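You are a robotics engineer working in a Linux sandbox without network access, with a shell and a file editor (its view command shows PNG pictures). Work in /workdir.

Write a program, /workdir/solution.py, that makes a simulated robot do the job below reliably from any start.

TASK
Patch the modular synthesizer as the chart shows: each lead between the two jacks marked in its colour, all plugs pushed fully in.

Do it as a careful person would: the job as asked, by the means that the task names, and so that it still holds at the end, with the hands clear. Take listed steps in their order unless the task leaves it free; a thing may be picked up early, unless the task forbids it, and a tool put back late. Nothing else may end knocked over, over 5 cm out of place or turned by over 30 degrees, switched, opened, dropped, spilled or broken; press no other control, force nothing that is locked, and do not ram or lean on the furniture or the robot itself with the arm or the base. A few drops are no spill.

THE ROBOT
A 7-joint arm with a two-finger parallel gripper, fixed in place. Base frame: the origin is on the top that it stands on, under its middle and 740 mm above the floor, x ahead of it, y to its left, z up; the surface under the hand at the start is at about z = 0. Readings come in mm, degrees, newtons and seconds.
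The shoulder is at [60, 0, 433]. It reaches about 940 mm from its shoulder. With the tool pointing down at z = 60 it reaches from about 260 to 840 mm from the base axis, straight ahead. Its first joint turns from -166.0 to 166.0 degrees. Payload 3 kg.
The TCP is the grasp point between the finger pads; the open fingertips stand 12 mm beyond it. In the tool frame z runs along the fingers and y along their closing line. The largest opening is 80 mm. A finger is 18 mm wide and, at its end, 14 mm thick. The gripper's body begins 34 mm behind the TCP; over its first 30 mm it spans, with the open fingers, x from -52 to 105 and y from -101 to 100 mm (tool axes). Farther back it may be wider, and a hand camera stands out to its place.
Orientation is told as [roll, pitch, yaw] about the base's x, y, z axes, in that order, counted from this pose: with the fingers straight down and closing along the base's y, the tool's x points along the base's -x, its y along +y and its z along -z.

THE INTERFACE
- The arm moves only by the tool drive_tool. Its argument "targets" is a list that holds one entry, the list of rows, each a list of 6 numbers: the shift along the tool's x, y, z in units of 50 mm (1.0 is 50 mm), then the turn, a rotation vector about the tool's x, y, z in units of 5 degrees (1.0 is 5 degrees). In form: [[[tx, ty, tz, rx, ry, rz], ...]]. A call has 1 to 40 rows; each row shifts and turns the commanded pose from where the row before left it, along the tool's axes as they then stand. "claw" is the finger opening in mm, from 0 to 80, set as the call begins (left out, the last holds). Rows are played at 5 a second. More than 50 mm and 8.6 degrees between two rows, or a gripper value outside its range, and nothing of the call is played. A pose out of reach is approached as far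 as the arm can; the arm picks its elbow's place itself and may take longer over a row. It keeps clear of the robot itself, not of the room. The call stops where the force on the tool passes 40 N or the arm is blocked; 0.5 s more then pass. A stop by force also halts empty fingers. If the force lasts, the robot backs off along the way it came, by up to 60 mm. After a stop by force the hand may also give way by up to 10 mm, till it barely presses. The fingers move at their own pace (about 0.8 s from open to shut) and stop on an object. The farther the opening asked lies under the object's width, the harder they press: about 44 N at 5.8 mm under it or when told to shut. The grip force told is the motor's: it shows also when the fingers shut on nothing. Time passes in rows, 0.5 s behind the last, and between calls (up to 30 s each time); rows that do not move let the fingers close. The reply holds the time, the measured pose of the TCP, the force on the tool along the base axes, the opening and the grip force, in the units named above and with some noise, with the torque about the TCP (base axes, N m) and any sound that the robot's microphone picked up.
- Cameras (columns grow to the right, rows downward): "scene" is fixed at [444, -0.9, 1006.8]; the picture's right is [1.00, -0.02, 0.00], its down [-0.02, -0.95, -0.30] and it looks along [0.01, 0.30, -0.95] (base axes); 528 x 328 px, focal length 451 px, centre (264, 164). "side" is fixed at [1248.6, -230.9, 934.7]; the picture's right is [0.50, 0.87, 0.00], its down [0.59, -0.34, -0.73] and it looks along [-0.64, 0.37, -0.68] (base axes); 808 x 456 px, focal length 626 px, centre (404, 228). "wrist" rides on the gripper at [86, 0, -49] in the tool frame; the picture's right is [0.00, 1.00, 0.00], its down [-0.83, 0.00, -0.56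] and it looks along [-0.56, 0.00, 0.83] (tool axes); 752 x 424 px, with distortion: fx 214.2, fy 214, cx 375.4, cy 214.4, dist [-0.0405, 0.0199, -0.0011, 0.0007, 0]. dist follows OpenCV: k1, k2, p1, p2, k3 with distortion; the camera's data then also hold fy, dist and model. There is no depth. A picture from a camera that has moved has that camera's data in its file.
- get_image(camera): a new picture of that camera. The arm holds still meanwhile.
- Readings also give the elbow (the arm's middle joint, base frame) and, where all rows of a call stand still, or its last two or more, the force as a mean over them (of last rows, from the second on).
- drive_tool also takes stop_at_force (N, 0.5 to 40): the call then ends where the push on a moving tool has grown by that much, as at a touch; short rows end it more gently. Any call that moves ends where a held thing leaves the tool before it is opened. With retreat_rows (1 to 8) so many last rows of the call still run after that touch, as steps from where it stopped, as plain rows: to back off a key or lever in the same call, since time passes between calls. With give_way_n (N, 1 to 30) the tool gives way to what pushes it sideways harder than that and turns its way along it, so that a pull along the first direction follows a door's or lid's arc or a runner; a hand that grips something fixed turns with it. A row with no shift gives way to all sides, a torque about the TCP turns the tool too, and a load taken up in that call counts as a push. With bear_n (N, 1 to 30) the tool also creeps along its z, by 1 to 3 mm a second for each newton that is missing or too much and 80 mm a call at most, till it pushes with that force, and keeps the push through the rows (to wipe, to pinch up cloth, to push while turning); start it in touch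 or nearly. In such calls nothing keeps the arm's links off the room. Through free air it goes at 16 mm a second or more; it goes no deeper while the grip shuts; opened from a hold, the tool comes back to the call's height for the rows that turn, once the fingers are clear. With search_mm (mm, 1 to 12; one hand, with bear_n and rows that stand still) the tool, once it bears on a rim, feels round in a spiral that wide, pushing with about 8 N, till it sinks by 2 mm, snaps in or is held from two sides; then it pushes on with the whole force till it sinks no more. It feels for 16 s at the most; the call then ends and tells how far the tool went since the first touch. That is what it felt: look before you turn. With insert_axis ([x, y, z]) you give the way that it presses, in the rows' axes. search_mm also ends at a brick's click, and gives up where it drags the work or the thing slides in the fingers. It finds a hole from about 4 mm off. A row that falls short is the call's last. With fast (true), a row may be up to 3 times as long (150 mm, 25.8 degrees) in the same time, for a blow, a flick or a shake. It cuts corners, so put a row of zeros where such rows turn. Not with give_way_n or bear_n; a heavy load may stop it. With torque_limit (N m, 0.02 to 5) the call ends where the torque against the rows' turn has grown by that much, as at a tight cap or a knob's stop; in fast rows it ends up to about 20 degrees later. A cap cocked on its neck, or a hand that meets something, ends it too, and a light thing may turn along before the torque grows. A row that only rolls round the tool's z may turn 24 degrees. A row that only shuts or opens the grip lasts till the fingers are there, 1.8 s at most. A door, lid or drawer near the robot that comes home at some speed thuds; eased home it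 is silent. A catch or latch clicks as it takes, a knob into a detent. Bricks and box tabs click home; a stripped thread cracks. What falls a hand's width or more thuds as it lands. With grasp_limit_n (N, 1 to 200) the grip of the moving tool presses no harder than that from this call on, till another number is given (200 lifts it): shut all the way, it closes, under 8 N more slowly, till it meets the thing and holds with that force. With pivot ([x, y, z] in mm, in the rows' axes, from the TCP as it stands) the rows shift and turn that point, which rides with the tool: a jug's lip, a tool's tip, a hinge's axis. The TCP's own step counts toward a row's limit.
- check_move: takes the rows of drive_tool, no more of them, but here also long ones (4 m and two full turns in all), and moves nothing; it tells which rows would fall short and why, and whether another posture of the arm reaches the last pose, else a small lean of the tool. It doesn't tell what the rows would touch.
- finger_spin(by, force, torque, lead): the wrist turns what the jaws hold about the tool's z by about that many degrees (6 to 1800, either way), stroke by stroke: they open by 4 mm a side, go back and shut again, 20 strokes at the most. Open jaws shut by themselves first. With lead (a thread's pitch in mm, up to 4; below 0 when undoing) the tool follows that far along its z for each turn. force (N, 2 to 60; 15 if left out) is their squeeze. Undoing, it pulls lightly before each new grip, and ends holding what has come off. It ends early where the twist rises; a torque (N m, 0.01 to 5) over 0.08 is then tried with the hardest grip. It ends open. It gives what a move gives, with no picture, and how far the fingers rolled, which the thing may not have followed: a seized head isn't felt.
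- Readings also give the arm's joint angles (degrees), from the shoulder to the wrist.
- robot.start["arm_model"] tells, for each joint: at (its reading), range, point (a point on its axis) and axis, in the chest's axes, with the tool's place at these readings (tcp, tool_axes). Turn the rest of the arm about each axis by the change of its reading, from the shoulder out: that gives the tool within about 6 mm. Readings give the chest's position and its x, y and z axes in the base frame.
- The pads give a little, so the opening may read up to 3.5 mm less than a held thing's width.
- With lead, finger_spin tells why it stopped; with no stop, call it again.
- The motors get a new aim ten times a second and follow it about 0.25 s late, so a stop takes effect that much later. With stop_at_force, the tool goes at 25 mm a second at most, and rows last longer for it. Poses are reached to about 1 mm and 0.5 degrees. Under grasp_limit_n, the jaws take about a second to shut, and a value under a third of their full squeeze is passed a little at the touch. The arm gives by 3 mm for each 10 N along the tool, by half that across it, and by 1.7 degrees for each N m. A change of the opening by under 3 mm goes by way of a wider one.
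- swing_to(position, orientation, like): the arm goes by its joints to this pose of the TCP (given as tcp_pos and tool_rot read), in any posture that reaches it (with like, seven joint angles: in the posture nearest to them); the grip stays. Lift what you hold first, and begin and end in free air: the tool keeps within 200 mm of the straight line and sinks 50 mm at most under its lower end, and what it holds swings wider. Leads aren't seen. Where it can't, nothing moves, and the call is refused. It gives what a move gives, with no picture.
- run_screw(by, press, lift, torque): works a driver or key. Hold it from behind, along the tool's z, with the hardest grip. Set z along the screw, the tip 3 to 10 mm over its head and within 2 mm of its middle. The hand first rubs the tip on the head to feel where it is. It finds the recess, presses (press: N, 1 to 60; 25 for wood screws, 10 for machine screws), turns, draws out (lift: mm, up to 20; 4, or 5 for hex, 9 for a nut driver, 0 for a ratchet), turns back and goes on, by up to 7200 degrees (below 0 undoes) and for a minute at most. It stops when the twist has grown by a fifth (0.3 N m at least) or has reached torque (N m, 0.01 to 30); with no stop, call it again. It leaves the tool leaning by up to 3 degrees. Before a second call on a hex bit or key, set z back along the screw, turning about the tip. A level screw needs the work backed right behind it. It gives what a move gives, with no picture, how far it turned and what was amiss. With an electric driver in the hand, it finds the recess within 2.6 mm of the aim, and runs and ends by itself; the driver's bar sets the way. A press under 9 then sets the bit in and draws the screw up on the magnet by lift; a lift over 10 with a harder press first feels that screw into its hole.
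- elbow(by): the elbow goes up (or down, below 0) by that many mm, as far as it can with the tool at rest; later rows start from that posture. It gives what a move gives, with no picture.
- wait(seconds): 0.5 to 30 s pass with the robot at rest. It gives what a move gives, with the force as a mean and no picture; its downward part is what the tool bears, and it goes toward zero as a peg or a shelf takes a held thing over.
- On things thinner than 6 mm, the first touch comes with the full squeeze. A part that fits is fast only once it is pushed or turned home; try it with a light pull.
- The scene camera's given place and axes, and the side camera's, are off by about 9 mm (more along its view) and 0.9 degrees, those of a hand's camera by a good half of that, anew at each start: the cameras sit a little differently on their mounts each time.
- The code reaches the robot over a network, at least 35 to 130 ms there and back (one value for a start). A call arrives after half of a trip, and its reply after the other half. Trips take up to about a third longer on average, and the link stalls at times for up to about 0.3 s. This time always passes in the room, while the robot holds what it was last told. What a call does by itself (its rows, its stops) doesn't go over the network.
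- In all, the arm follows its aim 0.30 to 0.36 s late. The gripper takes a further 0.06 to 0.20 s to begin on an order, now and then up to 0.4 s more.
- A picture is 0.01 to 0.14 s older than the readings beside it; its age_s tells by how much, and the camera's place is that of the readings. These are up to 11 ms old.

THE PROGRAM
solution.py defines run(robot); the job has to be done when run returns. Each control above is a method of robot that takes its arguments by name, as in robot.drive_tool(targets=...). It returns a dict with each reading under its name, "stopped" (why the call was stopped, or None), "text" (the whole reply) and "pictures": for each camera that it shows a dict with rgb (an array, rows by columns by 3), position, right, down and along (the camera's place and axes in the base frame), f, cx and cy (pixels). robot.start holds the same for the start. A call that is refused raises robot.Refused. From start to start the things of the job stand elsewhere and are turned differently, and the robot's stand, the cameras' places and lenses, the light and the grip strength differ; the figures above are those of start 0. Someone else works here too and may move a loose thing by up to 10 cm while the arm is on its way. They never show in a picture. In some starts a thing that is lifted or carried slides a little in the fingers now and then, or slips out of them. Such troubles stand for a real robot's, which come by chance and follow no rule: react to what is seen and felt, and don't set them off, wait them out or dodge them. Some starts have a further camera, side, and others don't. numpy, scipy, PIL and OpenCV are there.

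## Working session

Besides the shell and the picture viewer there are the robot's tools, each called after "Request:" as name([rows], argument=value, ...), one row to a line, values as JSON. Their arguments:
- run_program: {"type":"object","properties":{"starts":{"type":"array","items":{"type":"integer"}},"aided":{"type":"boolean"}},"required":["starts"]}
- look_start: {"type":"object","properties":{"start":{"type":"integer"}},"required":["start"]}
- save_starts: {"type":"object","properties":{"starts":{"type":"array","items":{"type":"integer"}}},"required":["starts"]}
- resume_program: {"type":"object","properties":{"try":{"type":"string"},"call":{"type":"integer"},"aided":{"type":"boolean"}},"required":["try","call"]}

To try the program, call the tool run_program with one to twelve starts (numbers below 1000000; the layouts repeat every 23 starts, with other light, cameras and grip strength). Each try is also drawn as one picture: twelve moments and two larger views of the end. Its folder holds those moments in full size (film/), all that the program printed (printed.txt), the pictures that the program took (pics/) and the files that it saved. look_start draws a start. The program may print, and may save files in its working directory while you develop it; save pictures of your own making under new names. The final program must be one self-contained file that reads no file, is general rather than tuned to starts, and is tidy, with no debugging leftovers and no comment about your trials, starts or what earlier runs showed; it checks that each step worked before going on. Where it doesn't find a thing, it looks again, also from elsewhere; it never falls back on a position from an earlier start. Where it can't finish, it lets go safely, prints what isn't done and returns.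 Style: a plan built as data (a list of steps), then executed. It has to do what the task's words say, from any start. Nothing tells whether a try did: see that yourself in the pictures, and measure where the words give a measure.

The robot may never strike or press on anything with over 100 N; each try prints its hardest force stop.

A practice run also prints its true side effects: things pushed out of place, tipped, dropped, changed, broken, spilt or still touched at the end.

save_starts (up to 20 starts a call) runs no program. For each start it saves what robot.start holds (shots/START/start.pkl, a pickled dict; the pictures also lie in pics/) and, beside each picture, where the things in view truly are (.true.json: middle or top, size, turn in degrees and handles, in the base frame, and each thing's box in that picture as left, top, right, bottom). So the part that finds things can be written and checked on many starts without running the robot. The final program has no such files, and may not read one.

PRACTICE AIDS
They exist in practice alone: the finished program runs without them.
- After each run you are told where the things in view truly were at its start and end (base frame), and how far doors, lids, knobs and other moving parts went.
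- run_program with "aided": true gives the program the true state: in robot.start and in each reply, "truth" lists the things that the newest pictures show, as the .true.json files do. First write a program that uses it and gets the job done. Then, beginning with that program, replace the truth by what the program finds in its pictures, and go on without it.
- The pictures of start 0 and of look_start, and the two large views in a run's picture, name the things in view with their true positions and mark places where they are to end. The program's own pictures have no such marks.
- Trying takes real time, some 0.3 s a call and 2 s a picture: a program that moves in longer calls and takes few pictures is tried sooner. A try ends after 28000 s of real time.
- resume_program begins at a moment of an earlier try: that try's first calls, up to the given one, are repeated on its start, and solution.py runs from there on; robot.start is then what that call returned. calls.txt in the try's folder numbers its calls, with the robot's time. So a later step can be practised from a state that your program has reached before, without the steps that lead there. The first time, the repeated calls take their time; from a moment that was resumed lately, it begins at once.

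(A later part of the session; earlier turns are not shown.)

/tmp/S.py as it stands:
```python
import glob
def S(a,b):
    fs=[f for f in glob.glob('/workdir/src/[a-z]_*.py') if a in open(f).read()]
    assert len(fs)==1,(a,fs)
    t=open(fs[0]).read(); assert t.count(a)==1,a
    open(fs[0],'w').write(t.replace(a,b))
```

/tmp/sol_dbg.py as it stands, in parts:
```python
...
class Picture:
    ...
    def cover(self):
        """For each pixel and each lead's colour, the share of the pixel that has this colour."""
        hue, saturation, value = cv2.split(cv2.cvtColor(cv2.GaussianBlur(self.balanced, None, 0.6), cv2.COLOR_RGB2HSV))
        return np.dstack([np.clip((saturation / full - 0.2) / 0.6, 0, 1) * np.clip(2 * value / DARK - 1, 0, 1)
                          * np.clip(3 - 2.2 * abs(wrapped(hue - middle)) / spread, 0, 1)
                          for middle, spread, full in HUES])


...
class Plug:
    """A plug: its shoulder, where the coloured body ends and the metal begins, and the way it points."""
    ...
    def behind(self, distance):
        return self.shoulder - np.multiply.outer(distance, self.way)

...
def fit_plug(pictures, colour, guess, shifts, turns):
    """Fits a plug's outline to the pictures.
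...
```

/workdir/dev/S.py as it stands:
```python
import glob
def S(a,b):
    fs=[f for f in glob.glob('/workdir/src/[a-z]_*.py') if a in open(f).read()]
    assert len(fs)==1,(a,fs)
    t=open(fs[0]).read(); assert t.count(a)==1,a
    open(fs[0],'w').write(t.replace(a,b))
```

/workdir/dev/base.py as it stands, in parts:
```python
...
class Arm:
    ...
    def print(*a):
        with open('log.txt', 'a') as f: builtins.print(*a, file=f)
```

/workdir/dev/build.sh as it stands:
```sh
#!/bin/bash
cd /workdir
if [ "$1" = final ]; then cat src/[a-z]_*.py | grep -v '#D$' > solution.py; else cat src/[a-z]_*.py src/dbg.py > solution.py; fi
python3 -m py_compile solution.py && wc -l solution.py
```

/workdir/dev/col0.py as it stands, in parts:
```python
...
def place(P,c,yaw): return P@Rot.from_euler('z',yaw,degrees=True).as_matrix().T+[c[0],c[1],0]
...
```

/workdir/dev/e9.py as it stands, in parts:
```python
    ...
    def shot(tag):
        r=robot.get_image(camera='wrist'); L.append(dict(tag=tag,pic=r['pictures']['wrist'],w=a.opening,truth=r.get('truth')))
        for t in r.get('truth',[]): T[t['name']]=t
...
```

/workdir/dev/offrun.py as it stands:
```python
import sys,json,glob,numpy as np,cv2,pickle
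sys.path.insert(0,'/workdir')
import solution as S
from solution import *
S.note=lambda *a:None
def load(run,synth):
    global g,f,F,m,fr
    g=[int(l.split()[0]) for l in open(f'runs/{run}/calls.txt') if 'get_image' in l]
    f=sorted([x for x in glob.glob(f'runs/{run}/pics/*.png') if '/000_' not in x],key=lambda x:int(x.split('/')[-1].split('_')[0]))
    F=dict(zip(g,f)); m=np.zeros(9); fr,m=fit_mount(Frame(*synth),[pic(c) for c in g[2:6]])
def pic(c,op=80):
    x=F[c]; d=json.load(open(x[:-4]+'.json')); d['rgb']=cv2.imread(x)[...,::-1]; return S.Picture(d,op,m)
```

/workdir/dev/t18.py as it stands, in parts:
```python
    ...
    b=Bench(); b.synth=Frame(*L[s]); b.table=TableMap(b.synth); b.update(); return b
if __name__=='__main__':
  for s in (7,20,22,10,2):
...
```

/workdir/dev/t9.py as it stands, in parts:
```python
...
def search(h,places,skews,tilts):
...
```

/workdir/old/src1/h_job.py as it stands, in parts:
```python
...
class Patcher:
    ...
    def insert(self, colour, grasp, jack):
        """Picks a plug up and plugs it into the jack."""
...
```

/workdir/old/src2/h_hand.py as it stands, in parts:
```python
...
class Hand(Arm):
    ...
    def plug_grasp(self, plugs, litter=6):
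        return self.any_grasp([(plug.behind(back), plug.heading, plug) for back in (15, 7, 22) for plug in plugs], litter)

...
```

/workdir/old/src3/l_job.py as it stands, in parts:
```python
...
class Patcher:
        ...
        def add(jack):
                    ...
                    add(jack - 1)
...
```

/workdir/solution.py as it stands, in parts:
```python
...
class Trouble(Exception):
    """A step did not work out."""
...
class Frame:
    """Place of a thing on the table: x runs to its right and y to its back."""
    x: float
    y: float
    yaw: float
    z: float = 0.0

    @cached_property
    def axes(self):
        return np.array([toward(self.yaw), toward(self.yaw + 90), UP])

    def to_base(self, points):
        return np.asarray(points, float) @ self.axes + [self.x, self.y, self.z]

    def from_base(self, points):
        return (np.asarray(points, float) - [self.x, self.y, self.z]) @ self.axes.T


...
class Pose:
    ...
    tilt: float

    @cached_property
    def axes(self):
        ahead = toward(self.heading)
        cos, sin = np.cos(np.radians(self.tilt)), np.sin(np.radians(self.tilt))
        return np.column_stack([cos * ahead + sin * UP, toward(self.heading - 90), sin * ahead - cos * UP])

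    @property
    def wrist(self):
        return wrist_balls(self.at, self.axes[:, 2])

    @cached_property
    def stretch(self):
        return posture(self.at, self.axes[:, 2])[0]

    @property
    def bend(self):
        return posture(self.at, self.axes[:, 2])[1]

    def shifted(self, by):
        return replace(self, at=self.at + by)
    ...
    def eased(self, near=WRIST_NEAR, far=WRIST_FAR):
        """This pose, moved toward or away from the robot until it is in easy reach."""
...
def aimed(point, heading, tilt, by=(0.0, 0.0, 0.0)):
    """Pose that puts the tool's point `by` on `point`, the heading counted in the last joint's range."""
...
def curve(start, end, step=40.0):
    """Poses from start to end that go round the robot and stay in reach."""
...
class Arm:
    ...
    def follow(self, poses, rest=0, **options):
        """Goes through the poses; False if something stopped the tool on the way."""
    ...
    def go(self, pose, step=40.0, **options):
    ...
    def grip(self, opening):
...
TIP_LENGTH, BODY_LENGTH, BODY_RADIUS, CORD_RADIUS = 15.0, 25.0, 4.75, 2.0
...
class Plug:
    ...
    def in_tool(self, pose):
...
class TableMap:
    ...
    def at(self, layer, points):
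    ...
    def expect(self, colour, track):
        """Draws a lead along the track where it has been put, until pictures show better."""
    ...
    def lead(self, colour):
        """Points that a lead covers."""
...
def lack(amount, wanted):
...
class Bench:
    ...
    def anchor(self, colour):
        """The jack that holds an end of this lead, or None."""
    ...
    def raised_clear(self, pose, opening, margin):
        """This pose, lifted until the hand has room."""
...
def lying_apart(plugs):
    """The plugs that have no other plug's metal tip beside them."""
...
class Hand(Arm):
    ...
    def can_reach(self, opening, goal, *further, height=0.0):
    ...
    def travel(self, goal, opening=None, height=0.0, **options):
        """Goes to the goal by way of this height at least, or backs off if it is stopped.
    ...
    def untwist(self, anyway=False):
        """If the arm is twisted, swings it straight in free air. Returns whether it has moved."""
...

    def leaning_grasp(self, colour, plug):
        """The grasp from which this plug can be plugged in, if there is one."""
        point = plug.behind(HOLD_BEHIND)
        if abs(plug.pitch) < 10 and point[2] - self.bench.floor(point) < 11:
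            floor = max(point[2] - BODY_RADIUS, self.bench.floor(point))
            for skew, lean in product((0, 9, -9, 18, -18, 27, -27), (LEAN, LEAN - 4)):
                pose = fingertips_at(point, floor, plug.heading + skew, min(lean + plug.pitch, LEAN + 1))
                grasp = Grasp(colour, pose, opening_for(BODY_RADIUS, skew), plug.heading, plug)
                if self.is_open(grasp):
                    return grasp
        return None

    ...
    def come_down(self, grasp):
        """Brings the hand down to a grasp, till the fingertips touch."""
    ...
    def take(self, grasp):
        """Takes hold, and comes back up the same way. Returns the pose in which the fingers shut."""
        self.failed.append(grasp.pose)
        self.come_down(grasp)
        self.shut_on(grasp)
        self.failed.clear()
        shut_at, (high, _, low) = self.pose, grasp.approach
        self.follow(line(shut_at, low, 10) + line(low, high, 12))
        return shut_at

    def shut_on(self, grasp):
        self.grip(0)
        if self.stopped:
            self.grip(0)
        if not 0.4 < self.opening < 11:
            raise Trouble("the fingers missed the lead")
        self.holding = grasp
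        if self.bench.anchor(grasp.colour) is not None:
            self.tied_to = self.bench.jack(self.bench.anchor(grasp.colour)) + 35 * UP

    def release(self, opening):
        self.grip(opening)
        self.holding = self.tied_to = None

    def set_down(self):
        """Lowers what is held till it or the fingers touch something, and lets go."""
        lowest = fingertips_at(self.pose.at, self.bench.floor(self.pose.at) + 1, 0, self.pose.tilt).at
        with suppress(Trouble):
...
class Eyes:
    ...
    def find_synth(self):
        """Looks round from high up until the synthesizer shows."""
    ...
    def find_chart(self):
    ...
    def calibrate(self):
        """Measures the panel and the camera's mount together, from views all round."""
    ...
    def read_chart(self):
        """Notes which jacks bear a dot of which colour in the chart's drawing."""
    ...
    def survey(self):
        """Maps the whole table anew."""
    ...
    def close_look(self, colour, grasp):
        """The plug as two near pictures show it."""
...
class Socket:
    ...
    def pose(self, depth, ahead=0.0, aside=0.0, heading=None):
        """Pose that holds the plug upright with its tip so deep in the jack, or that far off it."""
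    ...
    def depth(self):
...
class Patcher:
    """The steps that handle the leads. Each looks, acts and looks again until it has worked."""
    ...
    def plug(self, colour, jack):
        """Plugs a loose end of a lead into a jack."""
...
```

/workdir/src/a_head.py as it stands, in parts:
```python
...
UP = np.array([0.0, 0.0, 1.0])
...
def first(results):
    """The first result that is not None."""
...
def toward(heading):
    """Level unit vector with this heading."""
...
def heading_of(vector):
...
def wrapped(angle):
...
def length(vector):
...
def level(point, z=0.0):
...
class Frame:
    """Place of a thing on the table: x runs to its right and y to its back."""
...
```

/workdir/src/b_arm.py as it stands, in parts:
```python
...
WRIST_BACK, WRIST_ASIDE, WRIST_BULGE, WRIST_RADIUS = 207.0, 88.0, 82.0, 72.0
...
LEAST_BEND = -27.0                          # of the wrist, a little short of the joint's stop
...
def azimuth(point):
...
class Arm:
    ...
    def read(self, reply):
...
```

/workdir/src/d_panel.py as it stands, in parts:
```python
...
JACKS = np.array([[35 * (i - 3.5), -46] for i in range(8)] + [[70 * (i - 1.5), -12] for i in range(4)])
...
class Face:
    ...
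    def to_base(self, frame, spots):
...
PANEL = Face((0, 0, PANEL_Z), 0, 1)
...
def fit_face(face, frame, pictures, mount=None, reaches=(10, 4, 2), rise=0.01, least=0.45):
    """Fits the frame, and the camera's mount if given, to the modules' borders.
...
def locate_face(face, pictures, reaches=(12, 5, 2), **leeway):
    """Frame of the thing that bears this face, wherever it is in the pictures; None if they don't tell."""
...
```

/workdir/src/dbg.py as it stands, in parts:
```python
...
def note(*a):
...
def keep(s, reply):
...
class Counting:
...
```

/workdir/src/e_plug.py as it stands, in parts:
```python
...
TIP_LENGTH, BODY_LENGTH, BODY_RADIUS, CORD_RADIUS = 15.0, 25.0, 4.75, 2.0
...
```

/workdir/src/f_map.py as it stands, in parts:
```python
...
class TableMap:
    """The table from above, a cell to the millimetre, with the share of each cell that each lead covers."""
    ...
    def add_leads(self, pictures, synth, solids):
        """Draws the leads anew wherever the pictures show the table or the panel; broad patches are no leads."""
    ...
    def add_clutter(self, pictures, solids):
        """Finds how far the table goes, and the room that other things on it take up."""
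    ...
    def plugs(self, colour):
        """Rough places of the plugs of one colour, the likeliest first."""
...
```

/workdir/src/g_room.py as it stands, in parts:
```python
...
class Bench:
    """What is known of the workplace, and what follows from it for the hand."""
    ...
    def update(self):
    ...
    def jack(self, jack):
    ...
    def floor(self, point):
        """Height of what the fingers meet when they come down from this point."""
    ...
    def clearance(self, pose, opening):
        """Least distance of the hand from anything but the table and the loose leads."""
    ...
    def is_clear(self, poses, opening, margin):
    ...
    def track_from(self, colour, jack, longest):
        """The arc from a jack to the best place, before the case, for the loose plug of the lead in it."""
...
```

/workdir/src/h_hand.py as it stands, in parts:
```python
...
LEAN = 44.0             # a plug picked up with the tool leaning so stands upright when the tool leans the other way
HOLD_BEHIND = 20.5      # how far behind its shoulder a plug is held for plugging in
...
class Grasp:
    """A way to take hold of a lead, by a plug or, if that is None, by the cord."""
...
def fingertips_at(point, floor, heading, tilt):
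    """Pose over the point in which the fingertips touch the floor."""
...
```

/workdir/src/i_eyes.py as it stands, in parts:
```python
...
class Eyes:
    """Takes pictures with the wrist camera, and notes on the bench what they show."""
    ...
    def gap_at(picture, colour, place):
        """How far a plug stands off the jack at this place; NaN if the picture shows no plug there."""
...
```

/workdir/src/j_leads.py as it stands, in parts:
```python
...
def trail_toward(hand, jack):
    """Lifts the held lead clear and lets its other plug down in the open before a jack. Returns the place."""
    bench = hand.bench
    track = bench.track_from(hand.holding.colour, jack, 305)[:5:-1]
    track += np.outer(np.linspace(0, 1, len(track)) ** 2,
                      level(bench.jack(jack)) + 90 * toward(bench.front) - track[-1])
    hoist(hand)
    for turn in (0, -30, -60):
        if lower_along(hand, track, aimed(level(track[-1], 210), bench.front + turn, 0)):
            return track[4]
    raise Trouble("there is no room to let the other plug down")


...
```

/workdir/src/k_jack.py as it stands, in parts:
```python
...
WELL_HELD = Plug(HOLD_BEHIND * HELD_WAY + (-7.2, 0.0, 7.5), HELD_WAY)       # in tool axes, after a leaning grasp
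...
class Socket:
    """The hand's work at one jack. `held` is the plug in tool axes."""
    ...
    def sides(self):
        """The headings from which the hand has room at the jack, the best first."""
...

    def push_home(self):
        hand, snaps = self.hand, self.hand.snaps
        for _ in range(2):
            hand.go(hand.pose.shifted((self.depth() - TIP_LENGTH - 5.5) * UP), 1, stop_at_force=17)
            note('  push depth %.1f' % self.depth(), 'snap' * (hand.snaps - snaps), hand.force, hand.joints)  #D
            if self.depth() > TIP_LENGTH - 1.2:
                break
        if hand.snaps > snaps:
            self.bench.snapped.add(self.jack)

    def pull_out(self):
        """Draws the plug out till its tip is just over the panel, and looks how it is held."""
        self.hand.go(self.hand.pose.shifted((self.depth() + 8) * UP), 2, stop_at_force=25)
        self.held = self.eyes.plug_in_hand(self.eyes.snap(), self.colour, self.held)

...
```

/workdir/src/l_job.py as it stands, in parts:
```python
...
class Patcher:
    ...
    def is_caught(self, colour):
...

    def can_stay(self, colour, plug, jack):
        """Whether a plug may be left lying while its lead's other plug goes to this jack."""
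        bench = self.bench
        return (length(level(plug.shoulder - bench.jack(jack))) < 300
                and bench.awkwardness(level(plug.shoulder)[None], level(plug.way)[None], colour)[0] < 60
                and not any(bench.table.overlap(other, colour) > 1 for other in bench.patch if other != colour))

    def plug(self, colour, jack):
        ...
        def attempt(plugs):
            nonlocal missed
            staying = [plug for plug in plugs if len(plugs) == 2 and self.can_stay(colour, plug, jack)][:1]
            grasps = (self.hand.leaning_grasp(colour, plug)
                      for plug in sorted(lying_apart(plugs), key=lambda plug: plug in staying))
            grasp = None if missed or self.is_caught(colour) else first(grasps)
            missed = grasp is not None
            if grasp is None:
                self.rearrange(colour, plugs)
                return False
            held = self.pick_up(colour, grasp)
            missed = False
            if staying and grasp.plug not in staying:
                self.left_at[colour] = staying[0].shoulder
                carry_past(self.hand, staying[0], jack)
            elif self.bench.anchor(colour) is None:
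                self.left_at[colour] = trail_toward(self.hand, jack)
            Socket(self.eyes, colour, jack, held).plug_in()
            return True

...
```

```bash
cd /workdir && dev/build.sh && cat > /tmp/o.py <<'EOF'
import sys; sys.path.insert(0,'dev')
import offrun as O
from offrun import *
O.load('052_start316',(297,299,15))
b=Bench(); b.synth=Frame(289,278,4.2); b.chart=Frame(411,550,8); b.patch={0:[0,2],1:[1,4],2:[3,6],3:[5,7]}; b.plugged={0,1,3,4,5,6,7}
P=[pic(c) for c in (919,922,925,928,931)]
b.synth=fit_face(PANEL,b.synth,P)[0]; print(b.synth)
b.table=TableMap(b.synth); b.update(); b.table.add_leads(P,b.synth,b.solids); b.table.add_clutter(P,b.solids); b.update()
pickle.dump(b,open('/tmp/b316.pkl','wb'))
for c in (536,556,576,596,616,654,934,976,996,1016,1036,1056,1076,1097,1185,1205,1228,1248,1268,1288,1308):
    P=[pic(c),pic(c+3)]; near=(P[0].shot['position']+np.array(P[1].shot['position']))/2
    b.table.cover[...,0]=0; b.table.add_leads(P,b.synth,b.solids)
    r=b.table.plugs(0)
    o=[]
    for q in r[:3]:
        if b.floor(q.behind(12)): continue
        g=Plug(level(q.shoulder,BODY_RADIUS),q.way)
        p,mt=fit_plug(P,0,g,np.diag([3,3,1.5]),[10*UP,6*toward(g.heading+90)])
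        ps=[fingertips_at(p.behind(HOLD_BEHIND),0,p.heading+s,LEAN) for s in (-27,0,27)]
        o.append('%s h%.0f p%.0f m%.2f az%.0f str %s bend %s clr %s'%(p.behind(15).round(),p.heading,p.pitch,mt,azimuth(p.shoulder),[int(x.stretch) for x in ps],[int(x.bend) for x in ps],[int(b.clearance(x,20)) for x in ps]))
    print(c,near[:2].round(),'dir %.0f'%heading_of(near-b.jack(0)),'|',' ; '.join(o[:1]))
EOF
python3 /tmp/o.py
```

```text
2197 solution.py
Frame(x=np.float64(289.8576949642878), y=np.float64(276.44932719392307), yaw=np.float64(3.7899388131570593), z=np.float64(0.7024241973756974))
536 [302.  14.] dir -58 | [301. -31.   6.] h-46 p-2 m0.93 az-9 str [274, 257, 259] bend [-13, -37, -57] clr [-4, -3, -1]
556 [269.  70.] dir -57 | [262.  22.   6.] h-55 p-7 m0.93 az3 str [280, 253, 239] bend [3, -16, -37] clr [1, -13, -17]
576 [314.  -0.] dir -57 | [311. -27.   7.] h-42 p3 m0.93 az-8 str [276, 261, 265] bend [-15, -40, -60] clr [-7, -5, 4]
596 [253.   6.] dir -69 | [248. -33.   6.] h-63 p-5 m0.93 az-13 str [265, 242, 233] bend [-2, -22, -41] clr [0, -19, -21]
616 [331.  54.] dir -46 | [321.   7.   7.] h-47 p2 m0.93 az-1 str [296, 270, 267] bend [-3, -28, -53] clr [-3, -10, 3]
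654 [264.  83.] dir -56 | [277.  54.   9.] h-51 p-7 m0.93 az11 str [296, 266, 249] bend [7, -13, -36] clr [7, -6, -9]
934 [264.  83.] dir -56 | [303. 158.   0.] h29 p-14 m0.87 az33 str [280, 290, 282] bend [-46, -66, -54] clr [-14, -12, 0]
976 [415. 104.] dir -26 | [364.  88.   5.] h-6 p2 m0.94 az15 str [301, 299, 309] bend [-27, -55, -68] clr [-22, -1, 28]
996 [394.  78.] dir -33 | [361.  56.   6.] h-18 p2 m0.94 az9 str [299, 291, 303] bend [-21, -49, -68] clr [-18, -13, 28]
1016 [367.  95.] dir -33 | [381.  65.   7.] h-21 p-1 m0.93 az10 str [317, 303, 317] bend [-15, -44, -68] clr [-11, -16, 28]
1036 [424. 131.] dir -20 | [406. 118.   5.] h3 p0 m0.93 az18 str [328, 335, 339] bend [-32, -61, -65] clr [-16, -5, 9]
1056 [243. -37.] dir -74 | [210.  41.   7.] h-76 p3 m0.94 az10 str [287, 262, 239] bend [15, 3, -12] clr [-22, -23, -26]
1076 [259.  41.] dir -64 | [228.  84.   5.] h83 p-11 m0.92 az30 str [232, 243, 267] bend [-39, -19, 0] clr [-23, -24, -4]
1097 [382.  55.] dir -38 | [420.  83.   5.] h15 p-1 m0.93 az13 str [331, 350, 329] bend [-52, -72, -47] clr [6, 28, 28]
1185 [413. 104.] dir -26 | [438.  90.   5.] h13 p-0 m0.93 az13 str [343, 366, 343] bend [-48, -74, -48] clr [6, 28, 28]
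1205 [344.  15.] dir -50 | [347.   8.   6.] h-21 p1 m0.93 az0 str [284, 281, 288] bend [-28, -54, -66] clr [-17, -3, 28]
1228 [297. 109.] dir -42 | [328. 106.   5.] h12 p-2 m0.93 az21 str [279, 287, 283] bend [-41, -64, -58] clr [-16, 6, 15]
1248 [270. -28.] dir -68 | [269. -22.   7.] h-39 p1 m0.94 az-8 str [253, 240, 242] bend [-18, -39, -54] clr [-8, -10, -17]
1268 [434. 157.] dir -14 | [433. 148.   5.] h19 p-2 m0.93 az22 str [351, 375, 352] bend [-45, -73, -50] clr [-22, -11, 2]
1288 [357. 105.] dir -32 | [378.  92.   6.] h-6 p-2 m0.93 az15 str [310, 308, 320] bend [-26, -55, -70] clr [-20, 0, 25]
1308 [322.  68.] dir -46 | [308.  33.   5.] h-38 p-2 m0.93 az5 str [286, 263, 262] bend [-6, -31, -54] clr [-4, -7, 3]
```

```bash
cd /workdir && cat > /tmp/o2.py <<'EOF'
import sys; sys.path.insert(0,'dev')
from offrun import *
import types
b=pickle.load(open('/tmp/b316.pkl','rb'))
for plugged in ({0,1,4},):
  b.plugged=plugged; b.update()
  for y in range(120,-101,-40):
    row=[]
    for x in range(240,481,40):
        p=np.array([x,y,5.]); 
        if length(level(p-b.jack(0)))>345: row.append('far'.ljust(14)); continue
        ok=[]
        for h in range(-170,60,10):
            q=fingertips_at(p,0,h,LEAN)
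            g=Grasp(0,q,20,h)
            if q.bend>LEAST_BEND and 225<q.stretch and b.is_clear([q]+g.approach,20,4): ok.append(h)
        row.append((f'{ok[0]}..{ok[-1]}({len(ok)})' if ok else '-').ljust(14))
    print(y,' '.join(row))
  e=types.SimpleNamespace(hand=None,bench=b)
  b.plugged=plugged-{0}; b.update()
  print('sides0',[round(wrapped(h-b.front)) for h in Socket(e,0,0).sides()], 'sides2',[round(wrapped(h-b.front)) for h in Socket(e,0,2).sides()])
  b.plugged=plugged; b.update()
S.note=print
for i in range(8):
    t=b.track_from(0,0,320); b.tried.append((0,t[-1])); print('    ',t[-1].round(), round(heading_of(t[-1]-t[-2])))
q=fingertips_at(np.array([301,-31,5.]),0,-73,LEAN); print(q.wrist, b.obstacles.query(q.wrist)[0]-WRIST_RADIUS, b.cloud[b.obstacles.query(q.wrist)[1]])
EOF
python3 /tmp/o2.py
```

```text
120 -              -              -              -              -              -              -170..-90(3)  
80 -170..-160(2)  -170..-80(7)   -170..-80(7)   -170..-70(9)   -170..-60(12)  -170..-50(10)  -170..-40(12) 
40 -170..-120(6)  -170..-80(10)  -170..-80(10)  -170..-70(11)  -170..-60(12)  -170..-50(13)  far           
0 -170..-110(7)  -170..-90(9)   -170..-90(9)   -170..-80(10)  -170..50(13)   far            far           
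-40 -170..-110(7)  -170..-100(8)  -170..50(10)   -170..50(11)   far            far            far           
-80 -170..-110(7)  -170..-100(8)  -170..50(11)   far            far            far            far           
sides0 [] sides2 [16, 12, 20, 8, 24, 28, 32, 4, 36, 64, 60, 56, 68]
  spot [ -20. -312.] 66 -90 320 cost 35
     [290. -36.   0.] -110
  spot [  67. -293.] 60 -45 320 cost 51
     [376. -11.   0.] -71
  spot [  -1. -245.] 54 -45 240 cost 60
     [305.  32.   0.] -77
  spot [ 136. -234.] 54 0 320 cost 60
     [441.  52.   0.] -32
  spot [  11. -327.] 48 -45 320 cost 80
     [323. -49.   0.] -83
  spot [  61. -220.] 24 45 260 cost 93
     [365.  61.   0.] -17
  spot [ -53. -304.] 60 -90 300 cost 95
     [257. -30.   0.] -116
  spot [ -41. -229.] 24 0 200 cost 101
     [264.  46.   0.] -62
[[212.   45.7 207. ]
 [144.7  69.  166.4]] [54.3 -5.6] [[145.   46.  100. ]
 [145.   69.8 100. ]]
```

```bash
cd /workdir && dev/build.sh && cat >> solution.py <<'EOF'
def run(robot):
    p=Patcher(Counting(robot)); e,h,b=p.eyes,p.hand,p.bench
    e.find_synth(); e.find_chart(); e.calibrate(); e.read_chart(); e.survey()
    def tz():
        T=robot.get_image(camera='wrist')['truth']
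        t=min([t for t in T if t['name']=='blue plug'],key=lambda t:length(t['centre']-b.jack(4)))
        return t['centre'][2], t.get('foot_top_z'), t.get('tilt')
    def push(s):
        for i in range(22):
            h.go(h.pose.shifted(-0.7*UP),1,rest=3)
            if s.depth()>11: print('step %.1f'%s.depth(), h.snaps, h.force, tz() if s.depth()>12 else '')
            if h.snaps or h.force[2]>15: break
        h.release(15); print('released',tz()); robot.wait(seconds=3); print('later',tz())
        h.grip(0); print('regrip',h.force,tz())
        h.go(h.pose.shifted(-7*UP),1,stop_at_force=17); print('pushed %.1f'%s.depth(),tz())
        h.release(15); print('released',tz()); h.grip(0)
        z=h.pose
        for d in (1,2,2.5,3,3.5,4,5,6):
            h.go(z.shifted(d*UP),1,rest=3); print('pull',d,'%.1f'%s.depth(),h.snaps,h.force,tz())
            if not h.snaps: break
            if tz()[0]>=65:
                h.release(15); print('released',tz()); robot.wait(seconds=3); print('later',tz()); h.grip(0)
        h.go(h.pose.shifted(-12*UP),1,stop_at_force=17); print('pushed %.1f'%s.depth(),h.snaps,tz())
        h.release(14); h.go(h.pose.shifted(3*UP),3); h.grip(0); print('regrip',h.opening,h.force,tz())
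        z=h.pose.at[2]; h.go(h.pose.shifted(-8*UP),1,stop_at_force=15); print('pushed %.1f'%(z-h.pose.at[2]),h.stopped,tz())
    Socket.push_home=push
    p.plug(1,4)
EOF
```

```text
2197 solution.py
```

Request:
run_program(starts=[1], aided=true)

```text
start 1: the program ran to its end; ended at 212 s after 155 calls; force stops 0; side effects: none; picture: runs/053_start1/film.png
truly, at the start (base frame, mm): yellow patch lead middle [108.0, 390.0, 4.0]; yellow plug middle [102.0, 273.0, 5.0], turned -175.0 degrees; yellow plug middle [141.0, 279.0, 5.0], turned -170.0 degrees; blue patch lead middle [706.0, 272.0, 2.0]; blue plug middle [665.0, 163.0, 5.0], turned 169.0 degrees; blue plug middle [704.0, 155.0, 5.0], turned 169.0 degrees; red patch lead middle [65.0, 394.0, 2.0]; red plug middle [-1.0, 310.0, 5.0], turned 160.0 degrees; red plug middle [17.0, 278.0, 5.0], turned 151.0 degrees; green patch lead middle [442.0, 226.0, 2.0]; green plug middle [431.0, 109.0, 5.0], turned -176.0 degrees; green plug middle [471.0, 112.0, 5.0], turned -176.0 degrees; modular synthesizer middle [360.0, 302.0, 34.0], turned 6.0 degrees
truly, at the end (base frame, mm): yellow patch lead middle [108.0, 390.0, 4.0]; yellow plug middle [102.0, 273.0, 5.0], turned -175.0 degrees; yellow plug middle [141.0, 279.0, 5.0], turned -170.0 degrees; blue patch lead middle [358.0, 282.0, 73.0]; blue plug middle [382.0, 258.0, 64.0], turned -167.0 degrees; blue plug middle [353.0, 144.0, 12.0], turned -163.0 degrees; red patch lead middle [65.0, 394.0, 2.0]; red plug middle [-1.0, 310.0, 5.0], turned 160.0 degrees; red plug middle [17.0, 278.0, 5.0], turned 151.0 degrees; green patch lead middle [442.0, 226.0, 2.0]; green plug middle [431.0, 109.0, 5.0], turned -176.0 degrees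; green plug middle [471.0, 112.0, 5.0], turned -176.0 degrees; modular synthesizer middle [360.0, 302.0, 34.0], turned 6.0 degrees; patch chart middle [426.0, 553.0, 133.0], turned 3.0 degrees; orange block middle [810.0, 212.0, 30.0], turned 5.0 degrees; teal block middle [810.0, 302.0, 45.0], turned -1.0 degrees
step 11.6 0 [-0.6 -0.1  6.7] 
step 11.9 0 [-1.1 -1.5  6.7] 
step 13.3 1 [-1.   0.   7.3] (65.0, [40.0, 90.0], 0)
released (65.0, [40.0, 90.0], 1)
later (65.0, [40.0, 90.0], 1)
regrip [-0.1  0.3  0. ] (65.0, [40.0, 90.0], 0)
pushed 17.0 (63.0, [38.0, 88.0], 0)
released (64.0, [39.0, 89.0], 0)
pull 1 17.2 1 [-0.7 -2.3 12. ] (63.0, [38.0, 88.0], 0)
pull 2 17.0 1 [-0.5 -1.4  7.5] (64.0, [39.0, 89.0], 0)
pull 2.5 16.9 1 [0.2 0.1 0.1] (64.0, [39.0, 89.0], 0)
pull 3 14.4 1 [ 0.2 -1.4 -6.8] (66.0, [41.0, 91.0], 0)
released (66.0, [41.0, 91.0], 0)
later (66.0, [41.0, 91.0], 0)
pull 3.5 12.0 1 [ 2.2  0.7 -5. ] (69.0, [44.0, 94.0], 1)
released (69.0, [44.0, 94.0], 1)
later (69.0, [44.0, 94.0], 1)
pull 4 12.1 1 [-0.5 -0.2 -0.1] (69.0, [44.0, 94.0], 1)
released (69.0, [44.0, 94.0], 1)
later (69.0, [44.0, 94.0], 1)
pull 5 11.5 1 [-0.8  0.1  3.2] (69.0, [44.0, 94.0], 1)
released (69.0, [44.0, 94.0], 1)
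later (69.0, [44.0, 94.0], 1)
pull 6 10.9 1 [ 0.3 -0.4 -2.9] (70.0, [45.0, 95.0], 0)
released (70.0, [45.0, 95.0], 1)
later (70.0, [45.0, 95.0], 1)
pushed 17.0 1 (63.0, [38.0, 88.0], 2)
regrip 8.7 [-0.5  1.4  4. ] (64.0, [39.0, 89.0], 2)
pushed 0.2 stopped in row 7: the force on the tool changed by as much as was asked; the commanded pose now lies on the row's line, as far along as the tool got (64.0, [39.0, 89.0], 1)
```

```bash
cd /workdir && dev/build.sh && cat > dev/gaps.py <<'EOF'
import sys; sys.path.insert(0,'dev')
import offrun as O
from offrun import *
from multiprocessing import Pool
L={1:(360,302,6),2:(450,282,-6),3:(267,-295,-81),4:(441,275,-1),5:(444,323,11),6:(452,290,1),7:(461,-47,-46),8:(449,259,-9),9:(433,293,-1),10:(399,306,-6),11:(456,258,-11),12:(452,344,19),13:(535,-106,-64),14:(390,312,-6),15:(441,310,-2),16:(274,-302,-92),17:(297,299,15),18:(221,-304,-89),19:(436,260,-3),20:(410,64,-58),21:(445,280,0),22:(464,-94,-49),0:(441,351,-2)}
COL=[0,1,0,2,1,3,2,3]
def one(run):
    O.load(run,L[int(run.split('start')[1])%23])
    P=[pic(c) for c in O.g[-4:]]
    s=locate_face(PANEL,P); s=replace(s,z=0.0)
    G=[]; keep=[]
    for p in P:
        f=fit_face(PANEL,s,[p],reaches=(6,2,2),rise=3)[0]
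        if not f: G.append([np.nan]*8); continue
        J=PANEL.to_base(f,JACKS); G.append([Eyes.gap_at(p,COL[j],J[j]) for j in range(8)]); keep.append((p.shot,O.m,J))
    return run,np.array(G),keep
if __name__=='__main__':
    runs=sorted(d.split('/')[1] for a in sys.argv[1:] for d in glob.glob(f'runs/{a}_*'))
    R=Pool(4).map(one,runs); pickle.dump(R,open('/tmp/gaps.pkl','wb'))
    for r,G,_ in R: print(r[-3:],np.nanmedian(G,0),np.isfinite(G).sum(0).min())
EOF
time python3 -W ignore dev/gaps.py 051 052
```

```text
2197 solution.pymultiprocessing.pool.RemoteTraceback: 
"""
Traceback (most recent call last):
  File "/workdir/dev/gaps.py", line 10, in one
    s=locate_face(PANEL,P); s=replace(s,z=0.0)
                              ~~~~~~~^^^^^^^^^
TypeError: replace() should be called on dataclass instances
"""

The above exception was the direct cause of the following exception:

Traceback (most recent call last):
  File "/workdir/dev/gaps.py", line 19, in <module>
    R=Pool(4).map(one,runs); pickle.dump(R,open('/tmp/gaps.pkl','wb'))
TypeError: replace() should be called on dataclass instances

real	0m9.721s
user	0m17.573s
sys	0m0.693s
```

```bash
cd /workdir && python3 - <<'EOF'
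s=open('dev/gaps.py').read()
s=s.replace("    s=locate_face(PANEL,P); s=replace(s,z=0.0)\n","""    s=locate_face(PANEL,P) or first(locate_face(PANEL,[pic(c)]) for c in O.g[::-1]); s=fit_face(PANEL,s,P)[0] or s; s=replace(s,z=0.0)
""")
open('dev/gaps.py','w').write(s)
EOF
time python3 -W ignore dev/gaps.py 051 052 2>&1 | tail -30
```

```text
300 [1.2 1.7 0.2 0.9 1.2 1.3 1.3 1.5] 4
301 [1.2 1.5 1.6 0.4 1.3 1.  1.  3.3] 3
302 [1.  1.5 0.5 0.7 1.1 1.1 1.1 1.4] 4
303 [1.1 1.3 0.4 0.7 1.1 0.8 1.3 1.2] 4
304 [2.1 1.4 0.4 0.4 1.2 1.4 2.2 1.5] 4
305 [1.  1.2 0.5 1.  1.7 0.7 1.2 1.4] 4
306 [1.9 1.6 0.9 0.3 1.1 0.8 0.5 1. ] 2
307 [-0.   1.2 -0.   7.3  0.8  0.5  0.8  0.5] 3
308 [1.4 1.9 0.3 0.6 1.  0.9 1.6 1.5] 4
309 [ 0.8  1.2 -0.3  0.1  1.1  0.7  0.9  0.9] 3
310 [3.  1.1 0.2 0.2 0.9 0.6 0.7 3. ] 2
311 [1.1 1.8 0.4 1.1 1.3 1.2 1.8 1.1] 3
312 [1.4 1.7 1.  2.4 2.3 1.6 1.8 1.9] 1
313 [1.1 1.7 0.3 0.3 1.2 0.9 1.1 1.3] 4
314 [1.3 1.3 0.8 0.8 0.9 1.3 1.9 1.8] 4
315 [-0.2  0.9  0.3  0.5  0.9  0.7  1.7  1.5] 3
316 [1.  1.3 nan 0.8 0.9 0.8 0.8 0.7] 0
317 [1.1 1.5 0.8 1.2 1.6 1.2 1.9 nan] 0
318 [1.1 1.5 0.8 0.6 1.8 1.4 2.2 1.6] 3
319 [0.9 1.3 0.2 0.4 1.  0.8 1.  0.9] 4
320 [1.2 1.2 0.1 0.5 1.2 4.  1.8 1.3] 4
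321 [0.5 1.2 0.1 0.3 0.9 0.6 0.8 1. ] 2
322 [1.3 2.1 0.3 1.1 1.3 1.1 1.9 2.8] 4
323 [1.4 1.4 1.  0.6 1.  0.7 2.1 1.5] 4
real	1m10.759s
user	2m13.427s
sys	0m4.196s
```

```bash
cd /workdir && python3 -W ignore - <<'EOF'
import glob,re,numpy as np,pickle
D=[]
for f in glob.glob('runs/0[34][0579]_*/log.txt'):
    mv=None; L=open(f).read().split('\n')
    for i,l in enumerate(L):
        m=re.search(r'tip moved \[ *(-?[\d.]+) +(-?[\d.]+)',l)
        if m: mv=float(m[1])
        m=re.search(r'push depth ([\d.]+) snap \[(.*?)\]',l)
        if m and mv is not None:
            n=re.search(r'push depth ([\d.]+)',L[i+1]); D.append((float(m[1]),mv,float(m[2].split()[2]),float(n[1]) if n else np.nan))
D=np.array(D); np.set_printoptions(precision=1,suppress=True,linewidth=180)
print(len(D)); print(np.percentile(D[:,:3],[0,1,5,25,50,75,95,99,100],axis=0).T)
print(D[np.isfinite(D[:,3])].T)
R=pickle.load(open('/tmp/gaps.pkl','rb'))
for r,G,_ in R:
    for j in range(8):
        if np.nanmedian(G[:,j])>2.05: print(r[-3:],j,G[:,j])
M=np.array([np.nanmin(G,0) for _,G,_ in R]); print(np.nanpercentile(M,[0,5,50,95,99,100]))
EOF
grep -n "tip moved" src/*.py
```

```text
294
[[11.7 12.5 13.4 14.2 14.8 15.1 16.2 16.9 17.9]
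 [-7.2 -5.5 -3.4 -0.5  0.1  0.6  3.5  5.5  5.9]
 [-5.9 -0.3  0.   0.8  1.3 14.5 19.1 20.4 21.6]]
[[13.6 13.2 13.5 13.8 13.7 13.7 13.8 13.5 13.6 13.3 13.4 12.4 12.6 13.5 13.4 13.1 12.5 13.5 12.8 13.6]
 [ 0.2 -0.6 -0.7  0.4 -0.  -4.6 -0.9  0.6  0.  -6.1  5.9 -3.4 -3.8  0.2  0.6  0.1  0.3  0.  -0.4  0.6]
 [ 1.1  1.   0.8  0.4  0.1  3.1  0.5  0.5 13.5  0.6  0.4  1.1  1.5  2.4  0.   0.8  2.2  1.3  1.5  1. ]
 [13.6 13.4 13.6 13.7 13.8 13.6 13.8 13.4 13.9 13.3 13.5 12.4 12.5 13.5 13.4 13.  12.5 13.4 12.8 13.6]]
301 7 [1.4 3.3 3.7 3.3]
304 0 [3.3 0.9 4.7 0. ]
304 6 [2.1 2.1 2.2 2.6]
307 3 [nan 8.1 7.3 5.4]
310 0 [nan nan 3.3 2.8]
310 7 [1.7 4.2 nan nan]
312 3 [4.2 nan 2.4 1.9]
312 4 [3.9 1.6 2.1 2.4]
318 6 [2.4 1.7 2.1 2.2]
320 5 [3.1 4.2 4.5 3.7]
322 1 [2.5 2.7 1.8 1.4]
322 7 [1.2 2.  3.7 3.9]
323 6 [1.9 2.4 2.1 2.1]
[-2.  -0.7  0.7  1.7  2.8  5.4]
src/i_eyes.py:196:        note('  in hand: match %.2f' % match, 'tip moved', (plug.behind(-15) - guess.behind(-15)) @ np.array([guess.way, across]).T, self.hand.opening)  #D
```

```bash
cd /workdir && sed -n '/def stretch_out/,/^def find_stroke/p' src/j_leads.py; sed -n '/def track_from/,/def track_for/p' src/g_room.py; sed -n '/    def pick_up/,/def clear_stand/p' src/l_job.py | grep -n "#D"; sed -n '/def leaning_grasp/,$p' src/h_hand.py | grep "#D"; sed -n '/def persist/,/def is_caught/p' src/l_job.py
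```

```text
def stretch_out(hand):
    """Draws the held end of a half plugged lead away from its jack, and puts it down. Returns the place."""
    if length(hand.force) > 4:
        raise Trouble("the cord is taut")
    bench, grasp = hand.bench, hand.holding
    jack = bench.anchor(grasp.colour)
    track = bench.track_from(grasp.colour, jack, 320)
    outward = heading_of(track[-1] - track[-2])
    bench.tried.append((grasp.colour, track[-1]))
    hand.untwist()
    for turn, tilt in product((0, -30, 30, -60, 60), (grasp.pose.tilt, 0, 25)):
        last = aimed(level(track[-1 if grasp.plug else -5], 35), outward + grasp.flip + turn, tilt)
        midway = bench.raised_clear(replace(last, at=level(track[11], 90)), 10, 15).eased()
        if (last.bend > LEAST_BEND and bench.clearance(last.shifted(-20 * UP), 22) > 5
                and hand.can_reach(10, midway, *curve(midway, last), height=90)):
            hand.travel(midway, height=90, stop_at_force=5)
            if not hand.follow(curve(midway, last, 5), stop_at_force=2.5):
                note('  taut', length(hand.pose.at - last.at), hand.force)  #D
                hand.go(hand.pose.shifted(-30 * toward(outward)), 10)
            hand.set_down()
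            return track[-4]
    raise Trouble("there is no room to put the plug down")


def find_stroke(hand, colour):
    def track_from(self, colour, jack, longest):
        """The arc from a jack to the best place, before the case, for the loose plug of the lead in it."""
        turns, bends, spans = np.array(list(product(range(-90, 91, 6), (0, -45, 45, -90, 90),
                                                    range(longest, 199, -20)))).T
        tracks = level(self.jack(jack)) + arcs(self.front + turns, bends, spans)
        costs = (self.awkwardness(tracks[:, -1], toward(self.front + turns + 0.8 * bends), colour, 100)
                 + lack(-self.synth.from_base(tracks[:, -1])[:, 1], 150)
                 + 0.4 * (longest - spans) + 0.1 * abs(turns) + 0.25 * abs(bends))
        k = costs.argmin(); note('  spot', self.synth.from_base(tracks[k, -1])[:2].round(), turns[k], bends[k], spans[k], 'cost %.0f' % costs.min())  #D
        return tracks[costs.argmin()]

    def track_for(self, colour):
                    if skew: note('  leaning skew', skew, lean)  #D
                    note('  grasp', COLOURS[colour], 'plug' if plug else 'cord', self.bench.synth.from_base(point).round(), 'turn', turn, 'tilt', tilt, 'litter', litter)  #D
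        note('  taken at', self.pose.at - grasp.pose.at, 'z %.1f' % self.pose.at[2], 'width', self.opening)  #D
    def persist(self, colour, attempt, times):
        """Repeats an attempt on a lead until it returns True."""
        reason = "it keeps lying badly"
        for _ in range(times):
            try:
                if attempt(self.find_plugs(colour)):
                    return
            except Trouble as trouble:
                troubled(self, trouble)  #D
                reason = str(trouble)
                print(f"Setback with the {COLOURS[colour]} lead: {reason}.")
                self.let_go()
                self.eyes.check_synth()
        raise Trouble(reason)

    def is_caught(self, colour):
```

```bash
cd /workdir && sed -n '/    def pick_up/,/def can_stay/p' src/l_job.py && cat > /tmp/e.py <<'EOF'
exec(open('dev/S.py').read())
S('''    def track_from(self, colour, jack, longest):
        """The arc from a jack to the best place, before the case, for the loose plug of the lead in it."""''',
'''    def tracks_from(self, colour, jack, longest):
        """Arcs from a jack to places before the case for the loose plug of the lead in it, the best first."""''')
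S('''        return tracks[costs.argmin()]
''','''        return tracks[costs.argsort()]
''')
S('''bench.track_from(hand.holding.colour, jack, 305)[:5:-1]''','''bench.tracks_from(hand.holding.colour, jack, 305)[0, :5:-1]''')
s=open('src/j_leads.py').read()
a=s.index('def stretch_out'); b=s.index('def find_stroke')
s=s[:a]+'''def draw_along(hand, track, last):
    """Draws the held end of a half plugged lead along a track, to the pose `last` or till it is taut.

    Returns False if the arm cannot.
    """
    bench = hand.bench
    midway = bench.raised_clear(replace(last, at=level(track[11], 90)), 10, 15).eased()
    if not (last.bend > LEAST_BEND and bench.clearance(last.shifted(-20 * UP), 22) > 5
            and hand.can_reach(10, midway, *curve(midway, last), height=90)):
        return False
    hand.travel(midway, height=90, stop_at_force=5)
    if not hand.follow(curve(midway, last, 5), stop_at_force=2.5):
        note('  taut', length(hand.pose.at - last.at), hand.force)  #D
        hand.go(hand.pose.shifted(30 * toward(heading_of(track[-2] - track[-1]))), 10)
    return True


def prepare_to_draw(hand, longest):
    """Gets ready to draw out the held end of a half plugged lead. Returns the tracks for it, the best first."""
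    if length(hand.force) > 4:
        raise Trouble("the cord is taut")
    hand.untwist()
    return hand.bench.tracks_from(hand.holding.colour, hand.bench.anchor(hand.holding.colour), longest)


def stretch_out(hand):
    """Draws the held end of a half plugged lead away from its jack, and puts it down. Returns the place."""
    grasp, track = hand.holding, prepare_to_draw(hand, 320)[0]
    heading = heading_of(track[-1] - track[-2]) + grasp.flip
    hand.bench.tried.append((grasp.colour, track[-1]))
    for turn, tilt in product((0, -30, 30, -60, 60), (grasp.pose.tilt, 0, 25)):
        if draw_along(hand, track, aimed(level(track[-1 if grasp.plug else -5], 35), heading + turn, tilt)):
            hand.set_down()
            return track[-4]
    raise Trouble("there is no room to put the plug down")


def lean_over(hand):
    """Takes the held plug of a half plugged lead to where the tool can lean, and changes to the leaning grasp."""
    upright = hand.holding
    for track in prepare_to_draw(hand, 300)[:400]:
        way = toward(heading_of(track[-1] - track[-2]))
        hand.bench.table.expect(upright.colour, track)
        grasp = hand.plug_grasp(upright.colour, Plug(level(track[-1], BODY_RADIUS) + HOLD_BEHIND * way, way), [LEAN], [0])
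        if grasp and draw_along(hand, track, aimed(level(track[-1], 35), grasp.heading, upright.lean)):
            note('  LEAN OVER', track[-1], grasp.heading)  #D
            hand.change_grasp(grasp)
            return
    raise Trouble("there is no room to change the grasp")


'''+s[b:]
open('src/j_leads.py','w').write(s)
S('''    @cached_property
    def approach(self):''','''    @property
    def lean(self):
        return self.pose.tilt - self.plug.pitch

    @cached_property
    def approach(self):''')
S('''    def leaning_grasp(self, colour, plug):
        """The grasp from which this plug can be plugged in, if there is one."""''',
'''    def plug_grasp(self, colour, plug, leans, skews=(0, 9, -9, 18, -18, 27, -27)):
        """A grasp on the back of a plug's body, with the camera over its tip, if there is one."""''')
S('''product((0, 9, -9, 18, -18, 27, -27), (LEAN, LEAN - 4)):''','''product(skews, leans):''')
S('''        self.come_down(grasp)
        self.shut_on(grasp)
        self.failed.clear()
''','''        self.come_down(grasp)
        return self.shut_and_lift(grasp)

    def change_grasp(self, grasp):
        """Lays the held plug down and takes it anew; it stays between the fingers, so that it cannot swing round."""
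        self.failed.append(grasp.pose)
        low = fingertips_at(grasp.pose.at, 0, grasp.heading, self.pose.tilt)
        if not self.go(low.shifted(7 * UP), 4, stop_at_force=2.5):
            raise Trouble("the plug could not be laid down")
        self.go(low.shifted(-5 * UP), 0.7, stop_at_force=2.5)
        height = self.pose.at[2] - low.at[2] + 2
        note('  caged at', self.pose.at - low.at, self.opening)  #D
        self.release(12.5)
        tilts = np.linspace(low.tilt, grasp.pose.tilt, 20)
        if not self.follow([fingertips_at(low.at, height, grasp.heading, tilt) for tilt in tilts], stop_at_force=12):
            raise Trouble("the hand met something as it leaned over")
        note('  leaned', self.pose.at - grasp.pose.at, self.force)  #D
        self.go(grasp.pose.shifted(-5 * UP), 0.7, stop_at_force=2.5)
        self.shut_and_lift(grasp)

    def shut_and_lift(self, grasp):
        self.shut_on(grasp)
        self.failed.clear()
''')
s=open('src/l_job.py').read()
a=s.index('    def pick_up'); b=s.index('    def can_stay')
s=s[:a]+'''    def plugging_grasp(self, colour, plugs):
        """A leaning grasp on one of the plugs, or an upright one if a half plugged lead keeps lying badly."""
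        bench = self.bench
        choices = [(LEAN, LEAN - 4)]
        if bench.anchor(colour) is not None and sum(tried == colour for tried, _ in bench.tried) >= 2:
            choices.append((0, 18, -12))
        if FORCE_UPRIGHT and bench.anchor(colour) is not None: choices = [(0, 18, -12)]  #D
        return first(self.hand.plug_grasp(colour, plug, leans) for leans in choices for plug in plugs)

    def pick_up(self, colour, grasp):
        """Takes a plug so that it can be plugged in. Returns it in tool axes."""
        grasp = self.plugging_grasp(colour, [self.eyes.close_look(colour, grasp)])
        if grasp is None:
            raise Trouble("the plug cannot be picked up as it lies")
        held = grasp.plug.in_tool(self.hand.take(grasp))
        if grasp.lean < LEAN / 2:
            lean_over(self.hand)
            return WELL_HELD
        return Plug(held.shoulder * (1, 0, 1), held.way * (1, 0, 1) / length(held.way[::2]))

'''+s[b:]
open('src/l_job.py','w').write(s)
S('''            grasps = (self.hand.leaning_grasp(colour, plug)
                      for plug in sorted(lying_apart(plugs), key=lambda plug: plug in staying))
            grasp = None if missed or self.is_caught(colour) else first(grasps)
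''','''            in_turn = sorted(lying_apart(plugs), key=lambda plug: plug in staying)
            grasp = None if missed or self.is_caught(colour) else self.plugging_grasp(colour, in_turn)
''')
s=open('src/k_jack.py').read()
a=s.index('    def push_home'); b=s.index('    def pull_out')
s=s[:a]+'''    def push(self):
        self.hand.go(self.hand.pose.shifted(-(lack(self.depth(), TIP_LENGTH) + 5) * UP), 1, stop_at_force=17)
        note('  push depth %.1f' % self.depth(), 'snap', self.hand.snaps, self.hand.force, self.hand.opening)  #D

    def push_home(self):
        """Pushes the plug in, and once more from a higher grip, in case the fingers have met something first."""
        hand, snaps = self.hand, self.hand.snaps
        self.push()
        higher, self.held = hand.pose.shifted(3 * UP), Plug(self.held.behind(-3), self.held.way)
        hand.grip(14)
        hand.go(higher, rest=1)
        hand.grip(0)
        self.push()
        if hand.snaps > snaps:
            self.bench.snapped.add(self.jack)

'''+s[b:]
open('src/k_jack.py','w').write(s)
s=open('src/dbg.py').read()
if 'FORCE_UPRIGHT' not in s: open('src/dbg.py','w').write(s+'FORCE_UPRIGHT=False\n')
EOF
python3 /tmp/e.py && grep -n "leaning_grasp\|track_from" src/*.py; dev/build.sh && echo "FORCE_UPRIGHT=True" >> solution.py
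```

```text
    def pick_up(self, colour, grasp):
        """Takes a plug with the tool leaning. Returns it in tool axes."""
        hand = self.hand
        grasp = hand.leaning_grasp(colour, self.eyes.close_look(colour, grasp))
        if grasp is None:
            raise Trouble("the plug cannot be picked up as it lies")
        held = grasp.plug.in_tool(hand.take(grasp))
        return Plug(held.shoulder * (1, 0, 1), held.way * (1, 0, 1) / length(held.way[::2]))

    def can_stay(self, colour, plug, jack):
2265 solution.py
```

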